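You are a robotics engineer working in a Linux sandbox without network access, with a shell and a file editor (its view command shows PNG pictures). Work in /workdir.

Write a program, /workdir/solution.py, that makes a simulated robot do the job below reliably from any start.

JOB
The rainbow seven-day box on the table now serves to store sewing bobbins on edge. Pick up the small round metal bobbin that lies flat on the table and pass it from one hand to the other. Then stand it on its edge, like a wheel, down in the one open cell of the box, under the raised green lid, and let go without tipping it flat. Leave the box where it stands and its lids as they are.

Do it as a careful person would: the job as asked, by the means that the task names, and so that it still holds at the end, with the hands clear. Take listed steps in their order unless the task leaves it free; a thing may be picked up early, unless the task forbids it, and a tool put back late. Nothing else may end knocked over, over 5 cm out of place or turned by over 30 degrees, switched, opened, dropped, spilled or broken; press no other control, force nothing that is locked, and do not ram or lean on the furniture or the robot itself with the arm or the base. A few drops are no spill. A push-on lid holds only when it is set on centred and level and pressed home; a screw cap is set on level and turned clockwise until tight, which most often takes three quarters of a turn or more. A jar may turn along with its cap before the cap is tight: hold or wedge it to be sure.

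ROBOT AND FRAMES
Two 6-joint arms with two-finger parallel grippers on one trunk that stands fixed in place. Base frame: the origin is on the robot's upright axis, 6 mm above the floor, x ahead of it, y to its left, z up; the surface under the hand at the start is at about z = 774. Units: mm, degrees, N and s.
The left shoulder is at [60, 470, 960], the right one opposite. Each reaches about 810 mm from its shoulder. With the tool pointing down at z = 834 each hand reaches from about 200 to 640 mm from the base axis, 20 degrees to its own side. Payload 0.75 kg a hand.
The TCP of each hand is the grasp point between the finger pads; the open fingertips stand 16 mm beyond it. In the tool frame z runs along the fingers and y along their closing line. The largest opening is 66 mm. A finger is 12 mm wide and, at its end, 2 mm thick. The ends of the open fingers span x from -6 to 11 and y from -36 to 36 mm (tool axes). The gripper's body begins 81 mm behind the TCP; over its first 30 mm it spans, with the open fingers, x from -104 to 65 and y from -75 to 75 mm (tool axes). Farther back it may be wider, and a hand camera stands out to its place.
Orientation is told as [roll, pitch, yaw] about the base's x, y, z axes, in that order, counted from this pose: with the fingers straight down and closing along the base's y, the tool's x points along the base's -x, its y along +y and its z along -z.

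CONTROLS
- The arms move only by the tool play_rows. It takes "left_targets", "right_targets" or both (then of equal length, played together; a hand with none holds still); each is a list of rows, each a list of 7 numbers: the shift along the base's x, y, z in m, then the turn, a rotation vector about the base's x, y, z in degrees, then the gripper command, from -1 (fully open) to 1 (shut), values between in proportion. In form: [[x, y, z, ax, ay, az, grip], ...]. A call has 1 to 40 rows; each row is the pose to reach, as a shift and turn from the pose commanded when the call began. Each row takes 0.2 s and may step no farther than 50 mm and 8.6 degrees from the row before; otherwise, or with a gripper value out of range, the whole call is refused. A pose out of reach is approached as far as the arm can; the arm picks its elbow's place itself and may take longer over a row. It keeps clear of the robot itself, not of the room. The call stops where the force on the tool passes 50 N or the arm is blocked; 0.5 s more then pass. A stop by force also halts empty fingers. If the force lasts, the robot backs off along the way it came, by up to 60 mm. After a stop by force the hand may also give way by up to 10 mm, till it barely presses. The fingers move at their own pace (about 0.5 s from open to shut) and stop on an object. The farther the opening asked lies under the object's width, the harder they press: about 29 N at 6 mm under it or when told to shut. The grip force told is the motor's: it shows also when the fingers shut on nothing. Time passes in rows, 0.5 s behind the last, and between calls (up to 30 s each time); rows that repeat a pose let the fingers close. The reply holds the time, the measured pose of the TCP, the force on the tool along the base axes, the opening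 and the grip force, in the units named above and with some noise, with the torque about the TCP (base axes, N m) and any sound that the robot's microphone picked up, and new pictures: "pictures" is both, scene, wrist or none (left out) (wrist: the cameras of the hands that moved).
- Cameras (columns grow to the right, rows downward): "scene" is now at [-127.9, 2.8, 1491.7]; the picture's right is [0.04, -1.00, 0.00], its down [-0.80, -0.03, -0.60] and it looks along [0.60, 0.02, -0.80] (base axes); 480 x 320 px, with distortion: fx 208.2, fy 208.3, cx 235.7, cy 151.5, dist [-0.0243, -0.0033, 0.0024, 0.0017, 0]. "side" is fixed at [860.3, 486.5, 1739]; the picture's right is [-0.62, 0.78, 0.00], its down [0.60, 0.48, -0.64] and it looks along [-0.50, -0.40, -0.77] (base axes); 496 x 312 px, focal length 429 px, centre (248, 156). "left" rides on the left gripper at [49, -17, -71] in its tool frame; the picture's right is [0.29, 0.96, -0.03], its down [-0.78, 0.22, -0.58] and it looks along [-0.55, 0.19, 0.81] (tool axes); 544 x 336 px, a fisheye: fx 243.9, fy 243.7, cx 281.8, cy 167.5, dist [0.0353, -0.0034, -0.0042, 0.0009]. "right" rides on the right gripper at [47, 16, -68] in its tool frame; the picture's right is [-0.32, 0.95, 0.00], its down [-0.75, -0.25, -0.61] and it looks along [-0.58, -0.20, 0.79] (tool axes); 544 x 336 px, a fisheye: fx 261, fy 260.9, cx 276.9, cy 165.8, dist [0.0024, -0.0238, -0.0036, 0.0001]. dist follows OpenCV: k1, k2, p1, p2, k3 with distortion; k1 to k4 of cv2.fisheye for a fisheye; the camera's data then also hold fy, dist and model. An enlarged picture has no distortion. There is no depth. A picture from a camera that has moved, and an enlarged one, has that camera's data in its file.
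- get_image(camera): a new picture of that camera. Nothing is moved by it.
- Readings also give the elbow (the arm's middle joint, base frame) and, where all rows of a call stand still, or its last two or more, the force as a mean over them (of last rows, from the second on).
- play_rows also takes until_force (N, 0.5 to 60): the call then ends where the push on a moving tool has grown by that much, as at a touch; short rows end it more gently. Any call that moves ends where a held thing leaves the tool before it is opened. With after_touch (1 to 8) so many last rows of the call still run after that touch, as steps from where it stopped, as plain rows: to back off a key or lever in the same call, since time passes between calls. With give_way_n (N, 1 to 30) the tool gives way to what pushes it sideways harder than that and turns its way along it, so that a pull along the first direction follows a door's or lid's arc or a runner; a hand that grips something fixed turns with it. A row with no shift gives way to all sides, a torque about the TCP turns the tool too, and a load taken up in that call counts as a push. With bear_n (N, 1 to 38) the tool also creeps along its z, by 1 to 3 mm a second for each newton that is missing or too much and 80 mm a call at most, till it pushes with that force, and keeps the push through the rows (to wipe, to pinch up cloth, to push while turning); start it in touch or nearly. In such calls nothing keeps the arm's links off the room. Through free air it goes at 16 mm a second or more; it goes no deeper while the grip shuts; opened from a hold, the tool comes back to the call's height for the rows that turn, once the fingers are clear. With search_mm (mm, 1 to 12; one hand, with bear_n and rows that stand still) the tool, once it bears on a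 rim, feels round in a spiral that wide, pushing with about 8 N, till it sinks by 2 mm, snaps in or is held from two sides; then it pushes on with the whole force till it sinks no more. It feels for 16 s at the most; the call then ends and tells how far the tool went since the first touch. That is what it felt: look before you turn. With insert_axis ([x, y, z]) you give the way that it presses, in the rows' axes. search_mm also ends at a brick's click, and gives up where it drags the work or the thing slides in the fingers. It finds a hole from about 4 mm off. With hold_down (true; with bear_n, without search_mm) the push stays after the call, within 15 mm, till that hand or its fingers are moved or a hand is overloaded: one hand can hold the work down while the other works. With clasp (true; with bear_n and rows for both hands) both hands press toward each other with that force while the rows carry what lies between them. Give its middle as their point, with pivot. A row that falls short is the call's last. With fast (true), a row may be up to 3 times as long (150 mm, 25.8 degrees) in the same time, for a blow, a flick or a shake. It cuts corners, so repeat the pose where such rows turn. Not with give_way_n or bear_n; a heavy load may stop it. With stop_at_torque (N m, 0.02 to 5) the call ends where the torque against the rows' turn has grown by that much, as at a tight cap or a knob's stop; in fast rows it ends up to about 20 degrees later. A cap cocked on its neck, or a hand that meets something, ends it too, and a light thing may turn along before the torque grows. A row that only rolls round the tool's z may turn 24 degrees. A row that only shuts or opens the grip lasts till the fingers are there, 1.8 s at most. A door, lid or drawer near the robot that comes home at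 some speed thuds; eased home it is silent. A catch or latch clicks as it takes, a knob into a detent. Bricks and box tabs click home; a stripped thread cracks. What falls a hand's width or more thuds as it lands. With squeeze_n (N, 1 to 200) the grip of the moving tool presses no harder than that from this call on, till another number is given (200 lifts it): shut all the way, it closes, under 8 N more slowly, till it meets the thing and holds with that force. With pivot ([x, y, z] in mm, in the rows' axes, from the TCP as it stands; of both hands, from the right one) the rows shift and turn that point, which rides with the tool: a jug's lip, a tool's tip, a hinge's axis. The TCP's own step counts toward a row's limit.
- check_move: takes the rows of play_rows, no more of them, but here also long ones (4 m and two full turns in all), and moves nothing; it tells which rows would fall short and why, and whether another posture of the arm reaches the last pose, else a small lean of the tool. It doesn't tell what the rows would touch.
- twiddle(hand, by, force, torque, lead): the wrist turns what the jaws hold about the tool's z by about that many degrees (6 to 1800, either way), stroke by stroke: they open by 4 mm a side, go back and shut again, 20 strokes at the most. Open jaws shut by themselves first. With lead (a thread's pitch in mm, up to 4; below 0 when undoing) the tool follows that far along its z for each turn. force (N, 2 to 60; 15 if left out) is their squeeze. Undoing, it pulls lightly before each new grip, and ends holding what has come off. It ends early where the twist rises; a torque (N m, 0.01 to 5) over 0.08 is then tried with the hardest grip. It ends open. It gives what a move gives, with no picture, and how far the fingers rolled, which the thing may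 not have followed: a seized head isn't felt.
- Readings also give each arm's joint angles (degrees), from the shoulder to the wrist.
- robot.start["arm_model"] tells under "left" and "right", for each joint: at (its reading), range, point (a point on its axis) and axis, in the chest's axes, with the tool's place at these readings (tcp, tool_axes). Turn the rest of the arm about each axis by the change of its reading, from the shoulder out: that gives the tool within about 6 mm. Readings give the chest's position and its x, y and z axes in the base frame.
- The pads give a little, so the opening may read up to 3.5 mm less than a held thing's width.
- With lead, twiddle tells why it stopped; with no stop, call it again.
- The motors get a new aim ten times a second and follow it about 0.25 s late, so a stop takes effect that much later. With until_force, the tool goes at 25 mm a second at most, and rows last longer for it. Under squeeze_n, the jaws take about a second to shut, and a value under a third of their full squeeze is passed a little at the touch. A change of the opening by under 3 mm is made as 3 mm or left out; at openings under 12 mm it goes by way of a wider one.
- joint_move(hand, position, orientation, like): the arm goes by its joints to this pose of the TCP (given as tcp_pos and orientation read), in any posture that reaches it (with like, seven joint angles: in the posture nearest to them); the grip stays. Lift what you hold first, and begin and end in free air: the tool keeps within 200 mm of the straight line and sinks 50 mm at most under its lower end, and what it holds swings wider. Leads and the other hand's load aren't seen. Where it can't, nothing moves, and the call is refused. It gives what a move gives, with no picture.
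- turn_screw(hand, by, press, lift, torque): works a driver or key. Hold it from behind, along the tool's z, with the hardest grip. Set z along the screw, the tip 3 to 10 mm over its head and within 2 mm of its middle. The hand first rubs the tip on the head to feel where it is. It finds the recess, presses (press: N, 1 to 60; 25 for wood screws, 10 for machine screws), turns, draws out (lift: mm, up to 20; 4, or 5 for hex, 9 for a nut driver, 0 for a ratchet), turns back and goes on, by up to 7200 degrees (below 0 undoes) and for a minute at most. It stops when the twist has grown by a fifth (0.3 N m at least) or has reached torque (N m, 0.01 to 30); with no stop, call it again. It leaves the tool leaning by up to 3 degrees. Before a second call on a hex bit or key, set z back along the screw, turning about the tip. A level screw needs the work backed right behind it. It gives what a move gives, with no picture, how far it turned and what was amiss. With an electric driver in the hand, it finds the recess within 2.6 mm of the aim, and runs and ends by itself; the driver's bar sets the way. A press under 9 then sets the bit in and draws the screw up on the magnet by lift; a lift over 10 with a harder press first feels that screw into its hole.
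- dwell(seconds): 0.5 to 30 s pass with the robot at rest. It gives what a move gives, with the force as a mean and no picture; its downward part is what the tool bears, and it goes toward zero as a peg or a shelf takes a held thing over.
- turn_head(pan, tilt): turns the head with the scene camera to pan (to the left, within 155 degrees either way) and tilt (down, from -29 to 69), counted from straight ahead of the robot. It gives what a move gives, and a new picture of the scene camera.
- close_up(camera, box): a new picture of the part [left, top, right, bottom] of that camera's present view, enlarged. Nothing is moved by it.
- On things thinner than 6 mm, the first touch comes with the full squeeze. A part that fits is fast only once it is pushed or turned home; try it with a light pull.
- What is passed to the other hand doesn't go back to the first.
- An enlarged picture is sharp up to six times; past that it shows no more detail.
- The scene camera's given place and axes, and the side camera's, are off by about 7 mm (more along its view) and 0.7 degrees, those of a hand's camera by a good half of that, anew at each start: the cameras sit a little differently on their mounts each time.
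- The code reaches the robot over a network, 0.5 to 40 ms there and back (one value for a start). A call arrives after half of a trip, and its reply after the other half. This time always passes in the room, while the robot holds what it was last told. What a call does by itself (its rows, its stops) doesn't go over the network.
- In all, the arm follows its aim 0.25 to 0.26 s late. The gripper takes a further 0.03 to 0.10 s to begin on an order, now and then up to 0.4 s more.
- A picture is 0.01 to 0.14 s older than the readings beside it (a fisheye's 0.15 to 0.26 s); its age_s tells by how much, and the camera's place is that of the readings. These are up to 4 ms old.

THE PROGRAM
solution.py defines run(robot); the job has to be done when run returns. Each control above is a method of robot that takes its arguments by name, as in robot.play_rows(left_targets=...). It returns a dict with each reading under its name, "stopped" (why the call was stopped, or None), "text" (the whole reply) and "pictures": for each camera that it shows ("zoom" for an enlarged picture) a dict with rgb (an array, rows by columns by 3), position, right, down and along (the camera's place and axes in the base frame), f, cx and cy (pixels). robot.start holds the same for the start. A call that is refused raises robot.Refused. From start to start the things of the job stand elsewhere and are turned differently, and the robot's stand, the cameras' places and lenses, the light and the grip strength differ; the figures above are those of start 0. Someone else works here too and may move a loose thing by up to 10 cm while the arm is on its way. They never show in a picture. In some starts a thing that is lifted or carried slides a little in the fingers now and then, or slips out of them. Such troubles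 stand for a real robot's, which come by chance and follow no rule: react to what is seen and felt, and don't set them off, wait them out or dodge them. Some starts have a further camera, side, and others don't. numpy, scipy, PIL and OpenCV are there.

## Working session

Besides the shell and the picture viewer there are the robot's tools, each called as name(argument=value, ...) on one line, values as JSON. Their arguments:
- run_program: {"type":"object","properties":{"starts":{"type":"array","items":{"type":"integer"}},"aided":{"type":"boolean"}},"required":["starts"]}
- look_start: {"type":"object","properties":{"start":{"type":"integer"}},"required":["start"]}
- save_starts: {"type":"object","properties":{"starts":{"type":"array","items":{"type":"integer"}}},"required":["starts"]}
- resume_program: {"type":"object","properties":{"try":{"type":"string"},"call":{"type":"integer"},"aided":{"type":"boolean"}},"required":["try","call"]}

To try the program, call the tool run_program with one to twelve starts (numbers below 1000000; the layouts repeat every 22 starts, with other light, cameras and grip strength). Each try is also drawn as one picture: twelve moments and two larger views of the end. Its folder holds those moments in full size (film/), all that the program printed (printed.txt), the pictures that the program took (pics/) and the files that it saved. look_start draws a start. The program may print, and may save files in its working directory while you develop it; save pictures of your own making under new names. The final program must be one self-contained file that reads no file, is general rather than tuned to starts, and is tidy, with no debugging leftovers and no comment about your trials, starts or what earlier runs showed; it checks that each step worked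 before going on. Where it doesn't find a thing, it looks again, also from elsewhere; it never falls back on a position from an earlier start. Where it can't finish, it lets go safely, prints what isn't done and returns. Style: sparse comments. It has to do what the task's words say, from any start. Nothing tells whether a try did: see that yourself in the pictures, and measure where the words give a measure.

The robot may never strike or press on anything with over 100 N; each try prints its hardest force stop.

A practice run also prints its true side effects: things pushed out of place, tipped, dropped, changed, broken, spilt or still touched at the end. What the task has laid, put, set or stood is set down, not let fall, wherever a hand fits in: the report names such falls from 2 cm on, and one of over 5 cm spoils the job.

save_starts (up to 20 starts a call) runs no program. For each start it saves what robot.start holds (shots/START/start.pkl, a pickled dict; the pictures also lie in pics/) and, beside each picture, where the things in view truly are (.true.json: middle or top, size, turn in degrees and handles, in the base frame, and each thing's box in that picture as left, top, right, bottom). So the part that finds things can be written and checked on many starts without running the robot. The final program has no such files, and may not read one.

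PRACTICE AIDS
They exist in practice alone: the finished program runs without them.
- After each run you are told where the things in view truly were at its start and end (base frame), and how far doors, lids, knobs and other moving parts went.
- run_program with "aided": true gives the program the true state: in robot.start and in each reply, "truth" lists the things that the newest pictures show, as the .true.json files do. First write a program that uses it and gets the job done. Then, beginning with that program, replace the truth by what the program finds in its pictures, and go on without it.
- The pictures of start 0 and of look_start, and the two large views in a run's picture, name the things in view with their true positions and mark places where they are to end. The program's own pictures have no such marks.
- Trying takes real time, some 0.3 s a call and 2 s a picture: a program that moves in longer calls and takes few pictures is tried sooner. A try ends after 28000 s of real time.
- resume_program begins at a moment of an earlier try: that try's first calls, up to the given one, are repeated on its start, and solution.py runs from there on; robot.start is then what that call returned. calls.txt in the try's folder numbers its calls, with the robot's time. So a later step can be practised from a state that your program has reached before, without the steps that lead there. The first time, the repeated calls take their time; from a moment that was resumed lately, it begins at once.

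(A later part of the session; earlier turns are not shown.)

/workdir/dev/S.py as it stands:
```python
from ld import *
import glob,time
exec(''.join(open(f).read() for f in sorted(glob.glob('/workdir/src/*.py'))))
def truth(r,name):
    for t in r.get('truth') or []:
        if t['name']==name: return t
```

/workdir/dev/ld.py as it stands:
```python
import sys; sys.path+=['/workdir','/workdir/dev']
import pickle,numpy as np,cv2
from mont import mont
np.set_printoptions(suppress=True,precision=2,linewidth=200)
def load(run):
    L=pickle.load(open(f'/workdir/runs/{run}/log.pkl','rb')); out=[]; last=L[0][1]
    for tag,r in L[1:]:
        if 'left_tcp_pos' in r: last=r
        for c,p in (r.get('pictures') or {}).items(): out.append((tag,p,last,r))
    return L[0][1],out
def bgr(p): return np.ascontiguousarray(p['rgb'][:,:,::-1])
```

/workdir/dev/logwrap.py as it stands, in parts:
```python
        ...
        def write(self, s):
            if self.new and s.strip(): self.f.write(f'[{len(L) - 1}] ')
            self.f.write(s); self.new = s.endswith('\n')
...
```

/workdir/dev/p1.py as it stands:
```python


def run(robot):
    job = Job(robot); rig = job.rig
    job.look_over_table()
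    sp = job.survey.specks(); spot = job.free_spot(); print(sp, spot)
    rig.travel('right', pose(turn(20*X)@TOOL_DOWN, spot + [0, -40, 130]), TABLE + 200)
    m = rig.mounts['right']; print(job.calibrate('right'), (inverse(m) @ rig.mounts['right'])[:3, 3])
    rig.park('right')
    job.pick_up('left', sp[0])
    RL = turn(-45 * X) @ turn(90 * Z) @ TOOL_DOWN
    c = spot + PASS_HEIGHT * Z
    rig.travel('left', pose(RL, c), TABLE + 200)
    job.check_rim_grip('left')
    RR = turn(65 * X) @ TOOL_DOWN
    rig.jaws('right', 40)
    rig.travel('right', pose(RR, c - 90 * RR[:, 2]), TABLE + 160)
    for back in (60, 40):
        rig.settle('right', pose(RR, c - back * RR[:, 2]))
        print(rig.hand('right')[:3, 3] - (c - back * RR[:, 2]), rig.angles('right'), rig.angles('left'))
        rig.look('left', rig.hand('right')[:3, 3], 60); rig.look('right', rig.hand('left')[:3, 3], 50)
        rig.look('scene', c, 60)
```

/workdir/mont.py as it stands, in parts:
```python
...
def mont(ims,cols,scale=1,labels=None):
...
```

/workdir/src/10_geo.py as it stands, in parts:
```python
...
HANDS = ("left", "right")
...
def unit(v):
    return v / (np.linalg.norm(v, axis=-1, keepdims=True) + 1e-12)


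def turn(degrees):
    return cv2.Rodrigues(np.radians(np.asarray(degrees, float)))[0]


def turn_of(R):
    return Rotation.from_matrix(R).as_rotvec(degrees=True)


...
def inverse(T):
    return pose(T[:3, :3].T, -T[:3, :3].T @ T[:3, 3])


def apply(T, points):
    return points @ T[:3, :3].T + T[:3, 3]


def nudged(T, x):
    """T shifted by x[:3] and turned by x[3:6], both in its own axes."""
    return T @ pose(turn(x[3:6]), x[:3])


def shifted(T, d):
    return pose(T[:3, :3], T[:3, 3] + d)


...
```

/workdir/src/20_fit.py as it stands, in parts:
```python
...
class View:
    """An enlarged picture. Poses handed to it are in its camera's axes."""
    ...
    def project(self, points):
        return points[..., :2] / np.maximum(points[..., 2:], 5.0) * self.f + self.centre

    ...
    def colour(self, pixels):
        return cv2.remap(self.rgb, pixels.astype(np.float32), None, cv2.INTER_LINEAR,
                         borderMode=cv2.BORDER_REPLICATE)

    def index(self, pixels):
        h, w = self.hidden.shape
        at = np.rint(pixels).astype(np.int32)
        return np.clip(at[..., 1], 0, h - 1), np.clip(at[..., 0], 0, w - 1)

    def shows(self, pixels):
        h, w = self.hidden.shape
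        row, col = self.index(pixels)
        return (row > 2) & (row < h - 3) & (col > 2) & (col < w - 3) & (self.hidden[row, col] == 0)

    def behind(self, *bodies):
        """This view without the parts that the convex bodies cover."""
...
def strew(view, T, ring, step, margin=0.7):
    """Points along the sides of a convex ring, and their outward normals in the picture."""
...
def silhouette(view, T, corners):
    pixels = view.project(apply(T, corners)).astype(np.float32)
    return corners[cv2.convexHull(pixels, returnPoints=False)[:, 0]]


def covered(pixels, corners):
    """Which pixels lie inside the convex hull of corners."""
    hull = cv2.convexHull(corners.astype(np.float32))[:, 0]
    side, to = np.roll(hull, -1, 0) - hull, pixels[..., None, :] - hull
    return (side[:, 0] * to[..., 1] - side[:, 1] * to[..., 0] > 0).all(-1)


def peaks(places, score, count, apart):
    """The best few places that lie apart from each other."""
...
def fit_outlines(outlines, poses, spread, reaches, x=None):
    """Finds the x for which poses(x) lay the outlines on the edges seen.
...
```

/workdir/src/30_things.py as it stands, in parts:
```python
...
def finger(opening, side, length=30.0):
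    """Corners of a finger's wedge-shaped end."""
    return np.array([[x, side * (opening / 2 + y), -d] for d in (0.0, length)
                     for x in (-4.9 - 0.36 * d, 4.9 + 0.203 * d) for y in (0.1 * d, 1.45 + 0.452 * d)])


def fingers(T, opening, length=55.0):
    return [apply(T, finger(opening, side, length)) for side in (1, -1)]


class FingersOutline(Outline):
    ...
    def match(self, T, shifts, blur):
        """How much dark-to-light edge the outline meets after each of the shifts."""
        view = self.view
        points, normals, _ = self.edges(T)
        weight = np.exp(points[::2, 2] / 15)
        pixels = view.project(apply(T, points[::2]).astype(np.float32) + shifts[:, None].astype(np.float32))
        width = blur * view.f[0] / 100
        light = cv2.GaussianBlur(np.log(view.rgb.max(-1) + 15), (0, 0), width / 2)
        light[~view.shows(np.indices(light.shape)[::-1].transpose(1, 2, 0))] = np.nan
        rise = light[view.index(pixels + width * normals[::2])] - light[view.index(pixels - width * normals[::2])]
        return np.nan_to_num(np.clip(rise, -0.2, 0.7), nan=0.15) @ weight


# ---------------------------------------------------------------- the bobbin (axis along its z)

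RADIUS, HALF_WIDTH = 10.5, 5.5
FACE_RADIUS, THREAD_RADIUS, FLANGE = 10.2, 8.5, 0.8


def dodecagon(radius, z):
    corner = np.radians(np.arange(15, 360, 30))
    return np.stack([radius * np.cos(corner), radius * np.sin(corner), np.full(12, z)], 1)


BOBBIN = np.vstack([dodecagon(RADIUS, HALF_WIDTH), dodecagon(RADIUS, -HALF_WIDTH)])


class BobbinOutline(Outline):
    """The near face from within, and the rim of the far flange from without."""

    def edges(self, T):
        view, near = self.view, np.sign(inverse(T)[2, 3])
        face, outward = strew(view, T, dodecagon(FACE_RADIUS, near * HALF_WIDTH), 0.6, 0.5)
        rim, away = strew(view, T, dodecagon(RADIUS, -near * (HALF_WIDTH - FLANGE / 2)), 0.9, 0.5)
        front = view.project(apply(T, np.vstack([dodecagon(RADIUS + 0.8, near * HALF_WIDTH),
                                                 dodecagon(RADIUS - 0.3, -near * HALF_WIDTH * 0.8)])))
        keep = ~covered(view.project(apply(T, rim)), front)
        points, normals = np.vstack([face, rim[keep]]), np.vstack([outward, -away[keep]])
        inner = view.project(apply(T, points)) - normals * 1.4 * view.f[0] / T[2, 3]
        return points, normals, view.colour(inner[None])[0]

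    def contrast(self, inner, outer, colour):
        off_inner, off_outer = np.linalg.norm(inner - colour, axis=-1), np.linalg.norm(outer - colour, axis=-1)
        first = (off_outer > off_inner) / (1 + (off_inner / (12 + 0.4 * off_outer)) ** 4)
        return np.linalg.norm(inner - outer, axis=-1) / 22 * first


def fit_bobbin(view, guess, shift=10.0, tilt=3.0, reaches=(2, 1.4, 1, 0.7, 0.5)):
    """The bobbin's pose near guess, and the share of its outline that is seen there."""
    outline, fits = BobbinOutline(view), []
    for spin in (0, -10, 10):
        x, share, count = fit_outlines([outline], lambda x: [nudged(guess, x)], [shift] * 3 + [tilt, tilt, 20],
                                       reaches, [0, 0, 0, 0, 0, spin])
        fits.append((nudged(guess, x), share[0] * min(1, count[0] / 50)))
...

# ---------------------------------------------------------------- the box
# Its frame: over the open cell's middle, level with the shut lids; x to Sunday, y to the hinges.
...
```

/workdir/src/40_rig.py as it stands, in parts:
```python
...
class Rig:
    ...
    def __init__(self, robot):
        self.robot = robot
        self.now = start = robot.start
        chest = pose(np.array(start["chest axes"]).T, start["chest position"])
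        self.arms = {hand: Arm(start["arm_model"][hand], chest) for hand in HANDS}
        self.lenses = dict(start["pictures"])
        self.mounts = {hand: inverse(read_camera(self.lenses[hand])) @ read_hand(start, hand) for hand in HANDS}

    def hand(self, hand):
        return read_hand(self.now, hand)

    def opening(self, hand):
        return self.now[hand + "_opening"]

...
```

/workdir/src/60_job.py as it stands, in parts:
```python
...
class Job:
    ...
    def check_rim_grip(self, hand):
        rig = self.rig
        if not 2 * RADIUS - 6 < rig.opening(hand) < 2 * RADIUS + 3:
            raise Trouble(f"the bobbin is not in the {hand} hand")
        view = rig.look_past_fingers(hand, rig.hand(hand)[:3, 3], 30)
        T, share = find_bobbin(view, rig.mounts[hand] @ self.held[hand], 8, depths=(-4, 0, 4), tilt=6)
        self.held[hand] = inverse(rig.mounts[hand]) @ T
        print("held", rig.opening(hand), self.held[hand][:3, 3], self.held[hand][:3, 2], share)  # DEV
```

View /workdir/v/a.png

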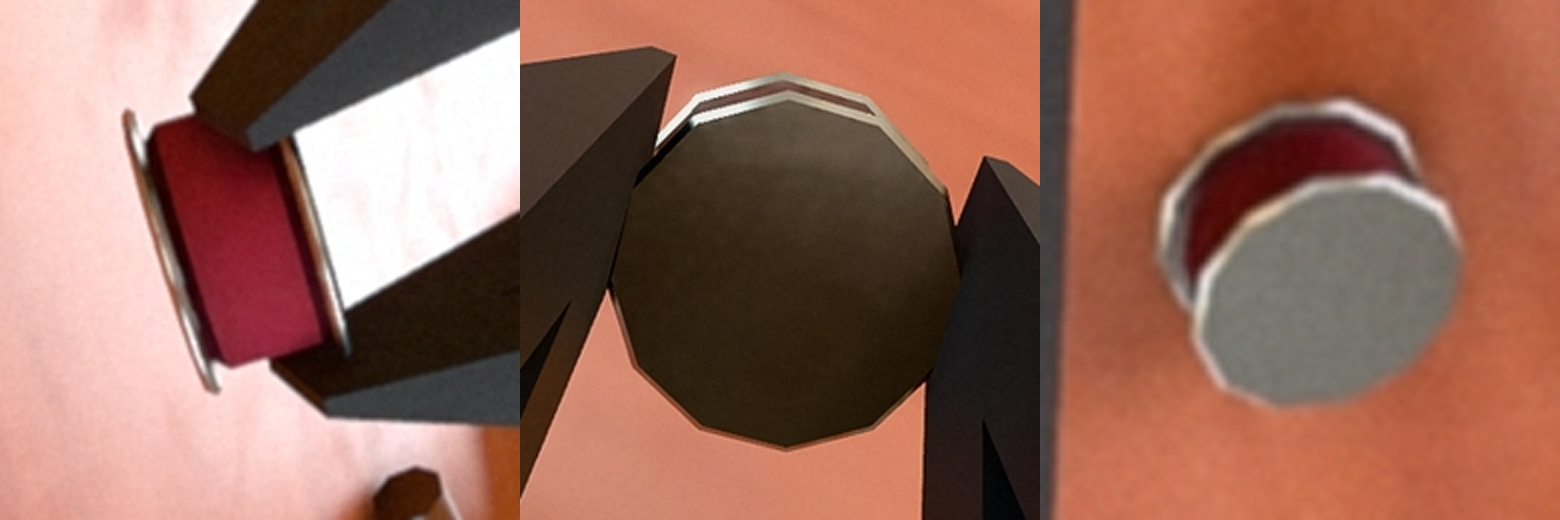

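```bash
cd /workdir && python3 - <<'EOF'
p='/workdir/src/30_things.py'; s=open(p).read()
a=s.index("# ---------------------------------------------------------------- the bobbin"); b=s.index("# ---------------------------------------------------------------- the box")
s=s[:a]+'''# ---------------------------------------------------------------- the bobbin (axis along its z)

RADIUS, HALF_WIDTH = 10.5, 5.5
FACE_RADIUS, THREAD_RADIUS, FLANGE = 10.2, 8.9, 0.9


def dodecagon(radius, *heights):
    corner = np.radians(np.arange(15, 360, 30))
    return np.array([[radius * np.cos(c), radius * np.sin(c), z] for z in heights for c in corner])


BOBBIN = dodecagon(RADIUS, HALF_WIDTH, -HALF_WIDTH)
THREAD = dodecagon(THREAD_RADIUS, HALF_WIDTH - FLANGE, FLANGE - HALF_WIDTH)


def crimson(rgb):
    """About 1.4 on the thread, under 0.9 on wood, metal and fingers."""
    return np.log(rgb + 8) @ np.float32([1.0, -1.5, 0.5])


def facing(T):
    """The cosine between the bobbin's axis and the line to the camera."""
    return unit(inverse(T)[:3, 3])[2]


class BobbinOutline(Outline):
    """The near face and the thread from within, the rim of the far flange from without."""

    def edges(self, T):
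        view, near = self.view, np.sign(facing(T))

        def at(points):
            return view.project(apply(T, points))

        parts = []
        if abs(facing(T)) > 0.4:
            face, outward = strew(view, T, dodecagon(FACE_RADIUS, near * HALF_WIDTH), 0.6, 0.5)
            rim, away = strew(view, T, dodecagon(RADIUS, near * (FLANGE / 2 - HALF_WIDTH)), 0.9, 0.5)
            front = np.vstack([dodecagon(RADIUS + 0.8, near * HALF_WIDTH), dodecagon(RADIUS - 0.3, -near * 4.4)])
            free = ~covered(at(rim), at(front))
            points, normals = np.vstack([face, rim[free]]), np.vstack([outward, -away[free]])
            parts.append((points, normals, view.colour((at(points) - normals * 1.4 * view.f[0] / T[2, 3])[None])[0]))
        if abs(facing(T)) < 0.9:
            flange = dodecagon(RADIUS, near * HALF_WIDTH, near * (HALF_WIDTH - FLANGE))
            thread, outward = strew(view, T, silhouette(view, T, THREAD), 0.7, 0.4)
            rim, away = strew(view, T, silhouette(view, T, flange), 0.7, 0.4)
            free, over = ~covered(at(thread), at(flange)), covered(at(rim), at(THREAD))
            points = np.vstack([thread[free], rim[over]])
            parts.append((points, np.vstack([outward[free], -away[over]]), np.full_like(points, -1)))
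        return tuple(map(np.vstack, zip(*parts)))

    def contrast(self, inner, outer, colour):
        off_inner, off_outer = np.linalg.norm(inner - colour, axis=-1), np.linalg.norm(outer - colour, axis=-1)
        first = (off_outer > off_inner) / (1 + (off_inner / (12 + 0.4 * off_outer)) ** 4)
        metal = np.linalg.norm(inner - outer, axis=-1) / 22 * first
        thread = (crimson(inner) - crimson(outer)) / 0.3 * np.clip((crimson(inner) - 0.5) / 0.4, 0, 1)
        return np.where(colour[..., 0] < 0, thread, metal)

    def match(self, T, shifts):
        """How well face and thread are met after each of the shifts."""
        view, seen = self.view, facing(T)

        def colours(points):
            pixels = view.project(apply(T, points).astype(np.float32) + shifts[:, None].astype(np.float32))
            return view.rgb[view.index(pixels)], view.shows(pixels)

        score = np.zeros(len(shifts))
        if abs(seen) > 0.4:
            spokes = np.vstack([dodecagon(1.0, 0), dodecagon(0.97, 0) @ turn(15 * Z)])
            (core, _), (inner, _), (outer, shown) = (colours(r * spokes + np.sign(seen) * HALF_WIDTH * Z)
                                                     for r in (6.5, 9.0, 11.4))
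            rise, rough = np.linalg.norm(inner - outer, axis=-1), np.linalg.norm(inner - core, axis=-1)
            score += np.where(shown, rise / (rise + 2 * rough + 20), 0.15).mean(1)
        if abs(seen) < 0.9:
            toward = unit(inverse(T)[:3, 3] * [1, 1, 0])
            front = np.array([THREAD_RADIUS * turn(a * Z) @ toward for a in (-55, -25, 0, 25, 55)])
            ends = np.outer((-1, 1), np.cross(toward, Z)) * (RADIUS + 1)
            on, off = (np.clip(crimson(colours(np.vstack(points))[0]), 0.6, 1.4).mean(1) for points in
                       ([front - 2.5 * Z, front + 2.5 * Z], [front - 7 * Z, front + 7 * Z, ends - 2 * Z, ends + 2 * Z]))
            score += on - off
        return score


def fit_bobbin(view, guess, spread):
    """The bobbin's pose near guess, and the share of its outline that is seen there."""
    outline, fits = BobbinOutline(view), []
    for spin in (0, -10, 10):
        x, share, count = fit_outlines([outline], lambda x: [nudged(guess, x)], [*spread, 20],
                                       (2, 1.4, 1, 0.7, 0.6), [0, 0, 0, 0, 0, spin])
        fits.append((nudged(guess, x), share[0] * min(1, count[0] / 40)))
    return max(fits, key=lambda fit: fit[1])


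def find_bobbin(view, guess, span, depths=(-12, 0, 12), spread=(10, 10, 10, 3, 3)):
    """Like fit_bobbin, after a search across the line of sight within span of guess."""
    steps, sight = np.arange(-span, span + 0.1, 1.0), unit(guess[:3, 3])
    across = unit(np.cross(Y, sight))
    shifts = np.array(list(itertools.product(steps, steps, depths))) @ [across, np.cross(sight, across), sight]
    fits = [fit_bobbin(view, shifted(guess, shift), spread)
            for shift in peaks(shifts, BobbinOutline(view).match(guess, shifts), 2, 8)]
    return max(fits, key=lambda fit: fit[1])


'''+s[b:]
s=s.replace('''def fingers(T, opening, length=55.0):
    return [apply(T, finger(opening, side, length)) for side in (1, -1)]
''','''def fingers(T, opening):
    """Both fingers in a camera's axes, the nearer first."""
    near = np.sign(inverse(T)[1, 3])
    return [apply(T, finger(opening, side, 55.0)) for side in (near, -near)]
''')
s+='''

# ---------------------------------------------------------------- both hands, each in the other's camera

def fit_hands(views, mounts, openings, giver, held, span):
    """Corrects giver (the left hand in the right one's frame) and held (the bobbin in the left one's)."""

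    def poses(x):
        between, bobbin = nudged(giver, x[:6]), nudged(held, x[6:])
        return [mounts[0] @ inverse(between), mounts[1] @ between, mounts[0] @ bobbin, mounts[1] @ between @ bobbin]

    own = [fingers(mount, opening) for mount, opening in zip(mounts, openings)]
    taker_seen, giver_seen, face, thread = poses(np.zeros(12))
    steps = np.linspace(-span, span, 2 * int(span / 2.5) + 1)
    shifts = np.array(list(itertools.product(steps, repeat=3)))
    from_left, from_right = -shifts @ mounts[0][:3, :3].T, shifts @ giver_seen[:3, :3].T
    score = (FingersOutline(views[0].behind(*own[0]), openings[1]).match(taker_seen, from_left, 2.0)
             + FingersOutline(views[1].behind(*own[1]), openings[0]).match(giver_seen, from_right, 2.0)
             + BobbinOutline(views[1]).match(thread, from_right))
    fits = []
    for shift in peaks(shifts, score, 3, 6):
        x = np.r_[shift, np.zeros(9)]
        for reaches in ((4, 3, 2.5), (2, 1.5, 1, 1)):
            taker_seen, giver_seen, face, thread = poses(x)
            outlines = [FingersOutline(views[0].behind(*own[0], apply(face, BOBBIN)), openings[1]),
                        FingersOutline(views[1].behind(*own[1], apply(thread, BOBBIN)), openings[0]),
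                        BobbinOutline(views[0].behind(*own[0], fingers(taker_seen, openings[1])[0])),
                        BobbinOutline(views[1].behind(own[1][0], fingers(giver_seen, openings[0])[0]))]
            x, share, count = fit_outlines(outlines, poses, [30] * 3 + [4] * 3 + [2] * 3 + [3] * 3, reaches, x)
        fits.append((nudged(giver, x[:6]), nudged(held, x[6:]), share * np.minimum(1, count / 30)))
    return max(fits, key=lambda fit: fit[2].sum())
'''
s=s.replace("nan=0.15) @ weight","nan=0.15) @ weight / weight.sum()")
open(p,'w').write(s)
EOF
cat >> dev/S.py <<'EOF'
def draw(view,o,T,im=None,col=(0,255,0),k=1):
    if im is None: im=cv2.resize(view.rgb[:,:,::-1].astype(np.uint8),None,fx=k,fy=k,interpolation=cv2.INTER_CUBIC)
    p=o.edges(T)[0]; px=o.view.project(apply(T,p)); px=px[o.view.shows(px)]
    for u in px: cv2.circle(im,tuple(int(v) for v in ((u+.5)*k-.5)*8),8,col,-1,cv2.LINE_AA,3)
    return im
class Replay:
    class Refused(Exception): pass
    class End(BaseException): pass
    def __init__(s,run):
        s.L=pickle.load(open(f'/workdir/runs/{run}/log.pkl','rb')); s.start=s.L[0][1]; s.i=0
    def __getattr__(s,name):
        def call(**kw):
            s.i+=1
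            if s.i>=len(s.L) or s.L[s.i][0]!=name: raise s.End(f'{s.i} {name}')
            if 'refused' in s.L[s.i][1]: raise s.Refused(s.L[s.i][1]['refused'])
            return s.L[s.i][1]
        return call
    def view(s,i): return View(s.L[i][1]['pictures']['zoom'])
    def now(s,i):
        while 'left_tcp_pos' not in s.L[i][1]: i-=1
        return s.L[i][1]
EOF
cat > dev/t3.py <<'EOF'
from S import *
R=Replay('007_start2')
_J=Job; jobs=[]
def Job(r): jobs.append(_J(r)); return jobs[-1]
exec(open('p1.py').read()); run(R); job=jobs[0]; rig=job.rig
ims=[]
for i in (40,44):
    rig.now=R.now(i); views=[R.view(i),R.view(i+1)]; M=[rig.mounts[h] for h in HANDS]; O=[rig.opening(h) for h in HANDS]
    g0=inverse(rig.hand('right'))@rig.hand('left'); t0=time.time()
    g,h,sh=fit_hands(views,M,O,g0,job.held['left'],35)
    d=inverse(g0)@g; print(d[:3,3],turn_of(d[:3,:3]),h[:3,3],h[:3,2],sh,time.time()-t0)
    a=draw(views[0],FingersOutline(views[0],O[1]),M[0]@inverse(g),k=2); draw(views[0],BobbinOutline(views[0]),M[0]@h,a,(255,255,0),2)
    b=draw(views[1],FingersOutline(views[1],O[0]),M[1]@g,k=3); draw(views[1],BobbinOutline(views[1]),M[1]@g@h,b,(255,255,0),3)
cv2.imwrite('/workdir/v/a.png',mont([a[:760,100:860],b[450:1210,600:1360]],2))
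EOF
cd dev && python3 t3.py | tail -5
```

```text
bobbin [511.3  23.6 793.6] [-0.05 -0.02  1.  ] 0.87
 off [  5.6  -3.  -23.1] [  47.   51.   57.   -6.   53. -163.]
bobbin [510.3  24.1 793.6] [ 0.   -0.06  1.  ] 0.96
 off [-0.9  1.4 -1.6] [  46.   54.   54.   -6.   52. -164.]
width 18.7 [-5.   -0.69 -0.58] [ 0.37  0.04 -0.93]Traceback (most recent call last):
  File "/workdir/dev/t3.py", line 5, in <module>
    exec(open('p1.py').read()); run(R); job=jobs[0]; rig=job.rig
                                ~~~^^^
  File "<string>", line 10, in run
  File "<string>", line 834, in pick_up
  File "<string>", line 841, in check_rim_grip
TypeError: find_bobbin() got an unexpected keyword argument 'tilt'
```

View /workdir/v/a.png

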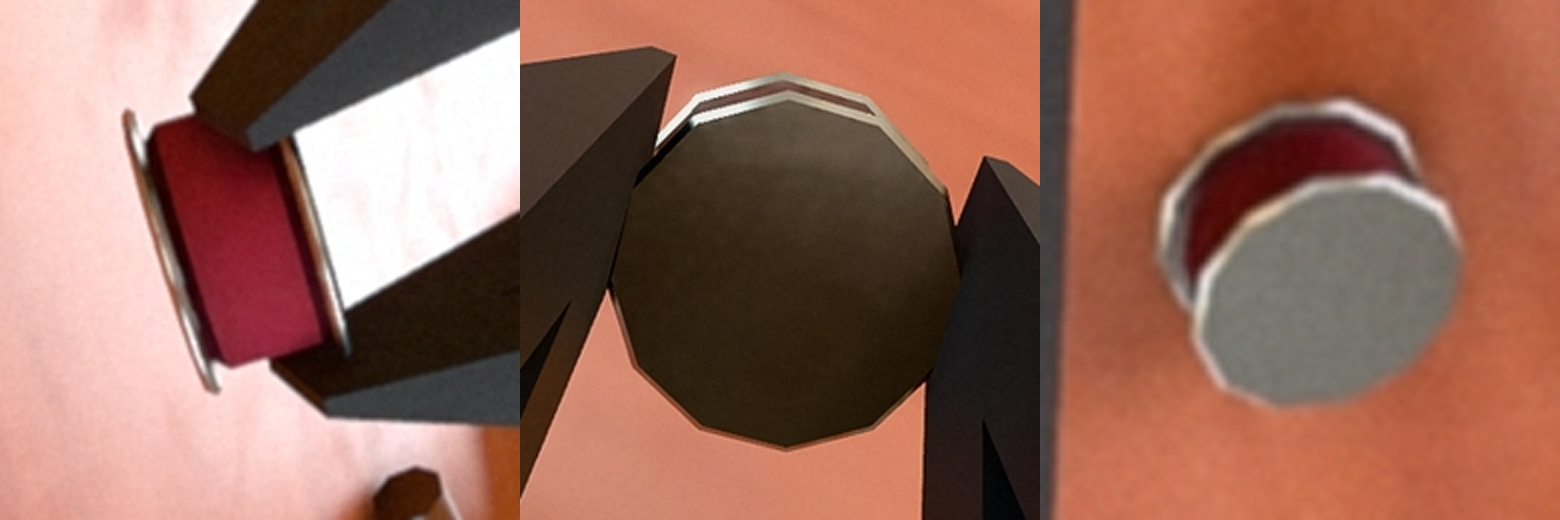

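```bash
cd /workdir && sed -i 's/depths=(-4, 0, 4), tilt=6)/(-4, 0, 4), (5, 5, 5, 6, 6))/' src/60_job.py && cd dev && python3 t3.py | tail -6
```

```text
held 18.7 [-4.67 -0.38 -2.03] [ 0.36  0.09 -0.93] 0.89203817
held 18.7 [-4.81 -0.1  -1.43] [ 0.3   0.01 -0.96] 0.9876403
[ 0.58 -0.45  2.  ] [ 42.1   33.18  90.52  88.94  42.   -23.09] [ 33.49  21.3  104.29  59.52  43.2   82.2 ]
[1.78 0.34 1.89] [ 43.66  36.33  86.72  89.32  40.79 -22.28] [ 33.49  21.3  104.29  59.52  43.2   82.2 ]
[ 5.09  1.22 -0.01] [-3.72  0.91 -2.45] [-5.52  0.   -0.5 ] [ 0.31  0.02 -0.95] [0.91 0.9  0.9  0.8 ] 0.5281140804290771
[4.09 1.3  0.03] [-4.1   1.46 -2.33] [-5.2  -0.01 -0.96] [ 0.3   0.02 -0.95] [0.92 0.89 0.9  0.79] 0.48496460914611816
```

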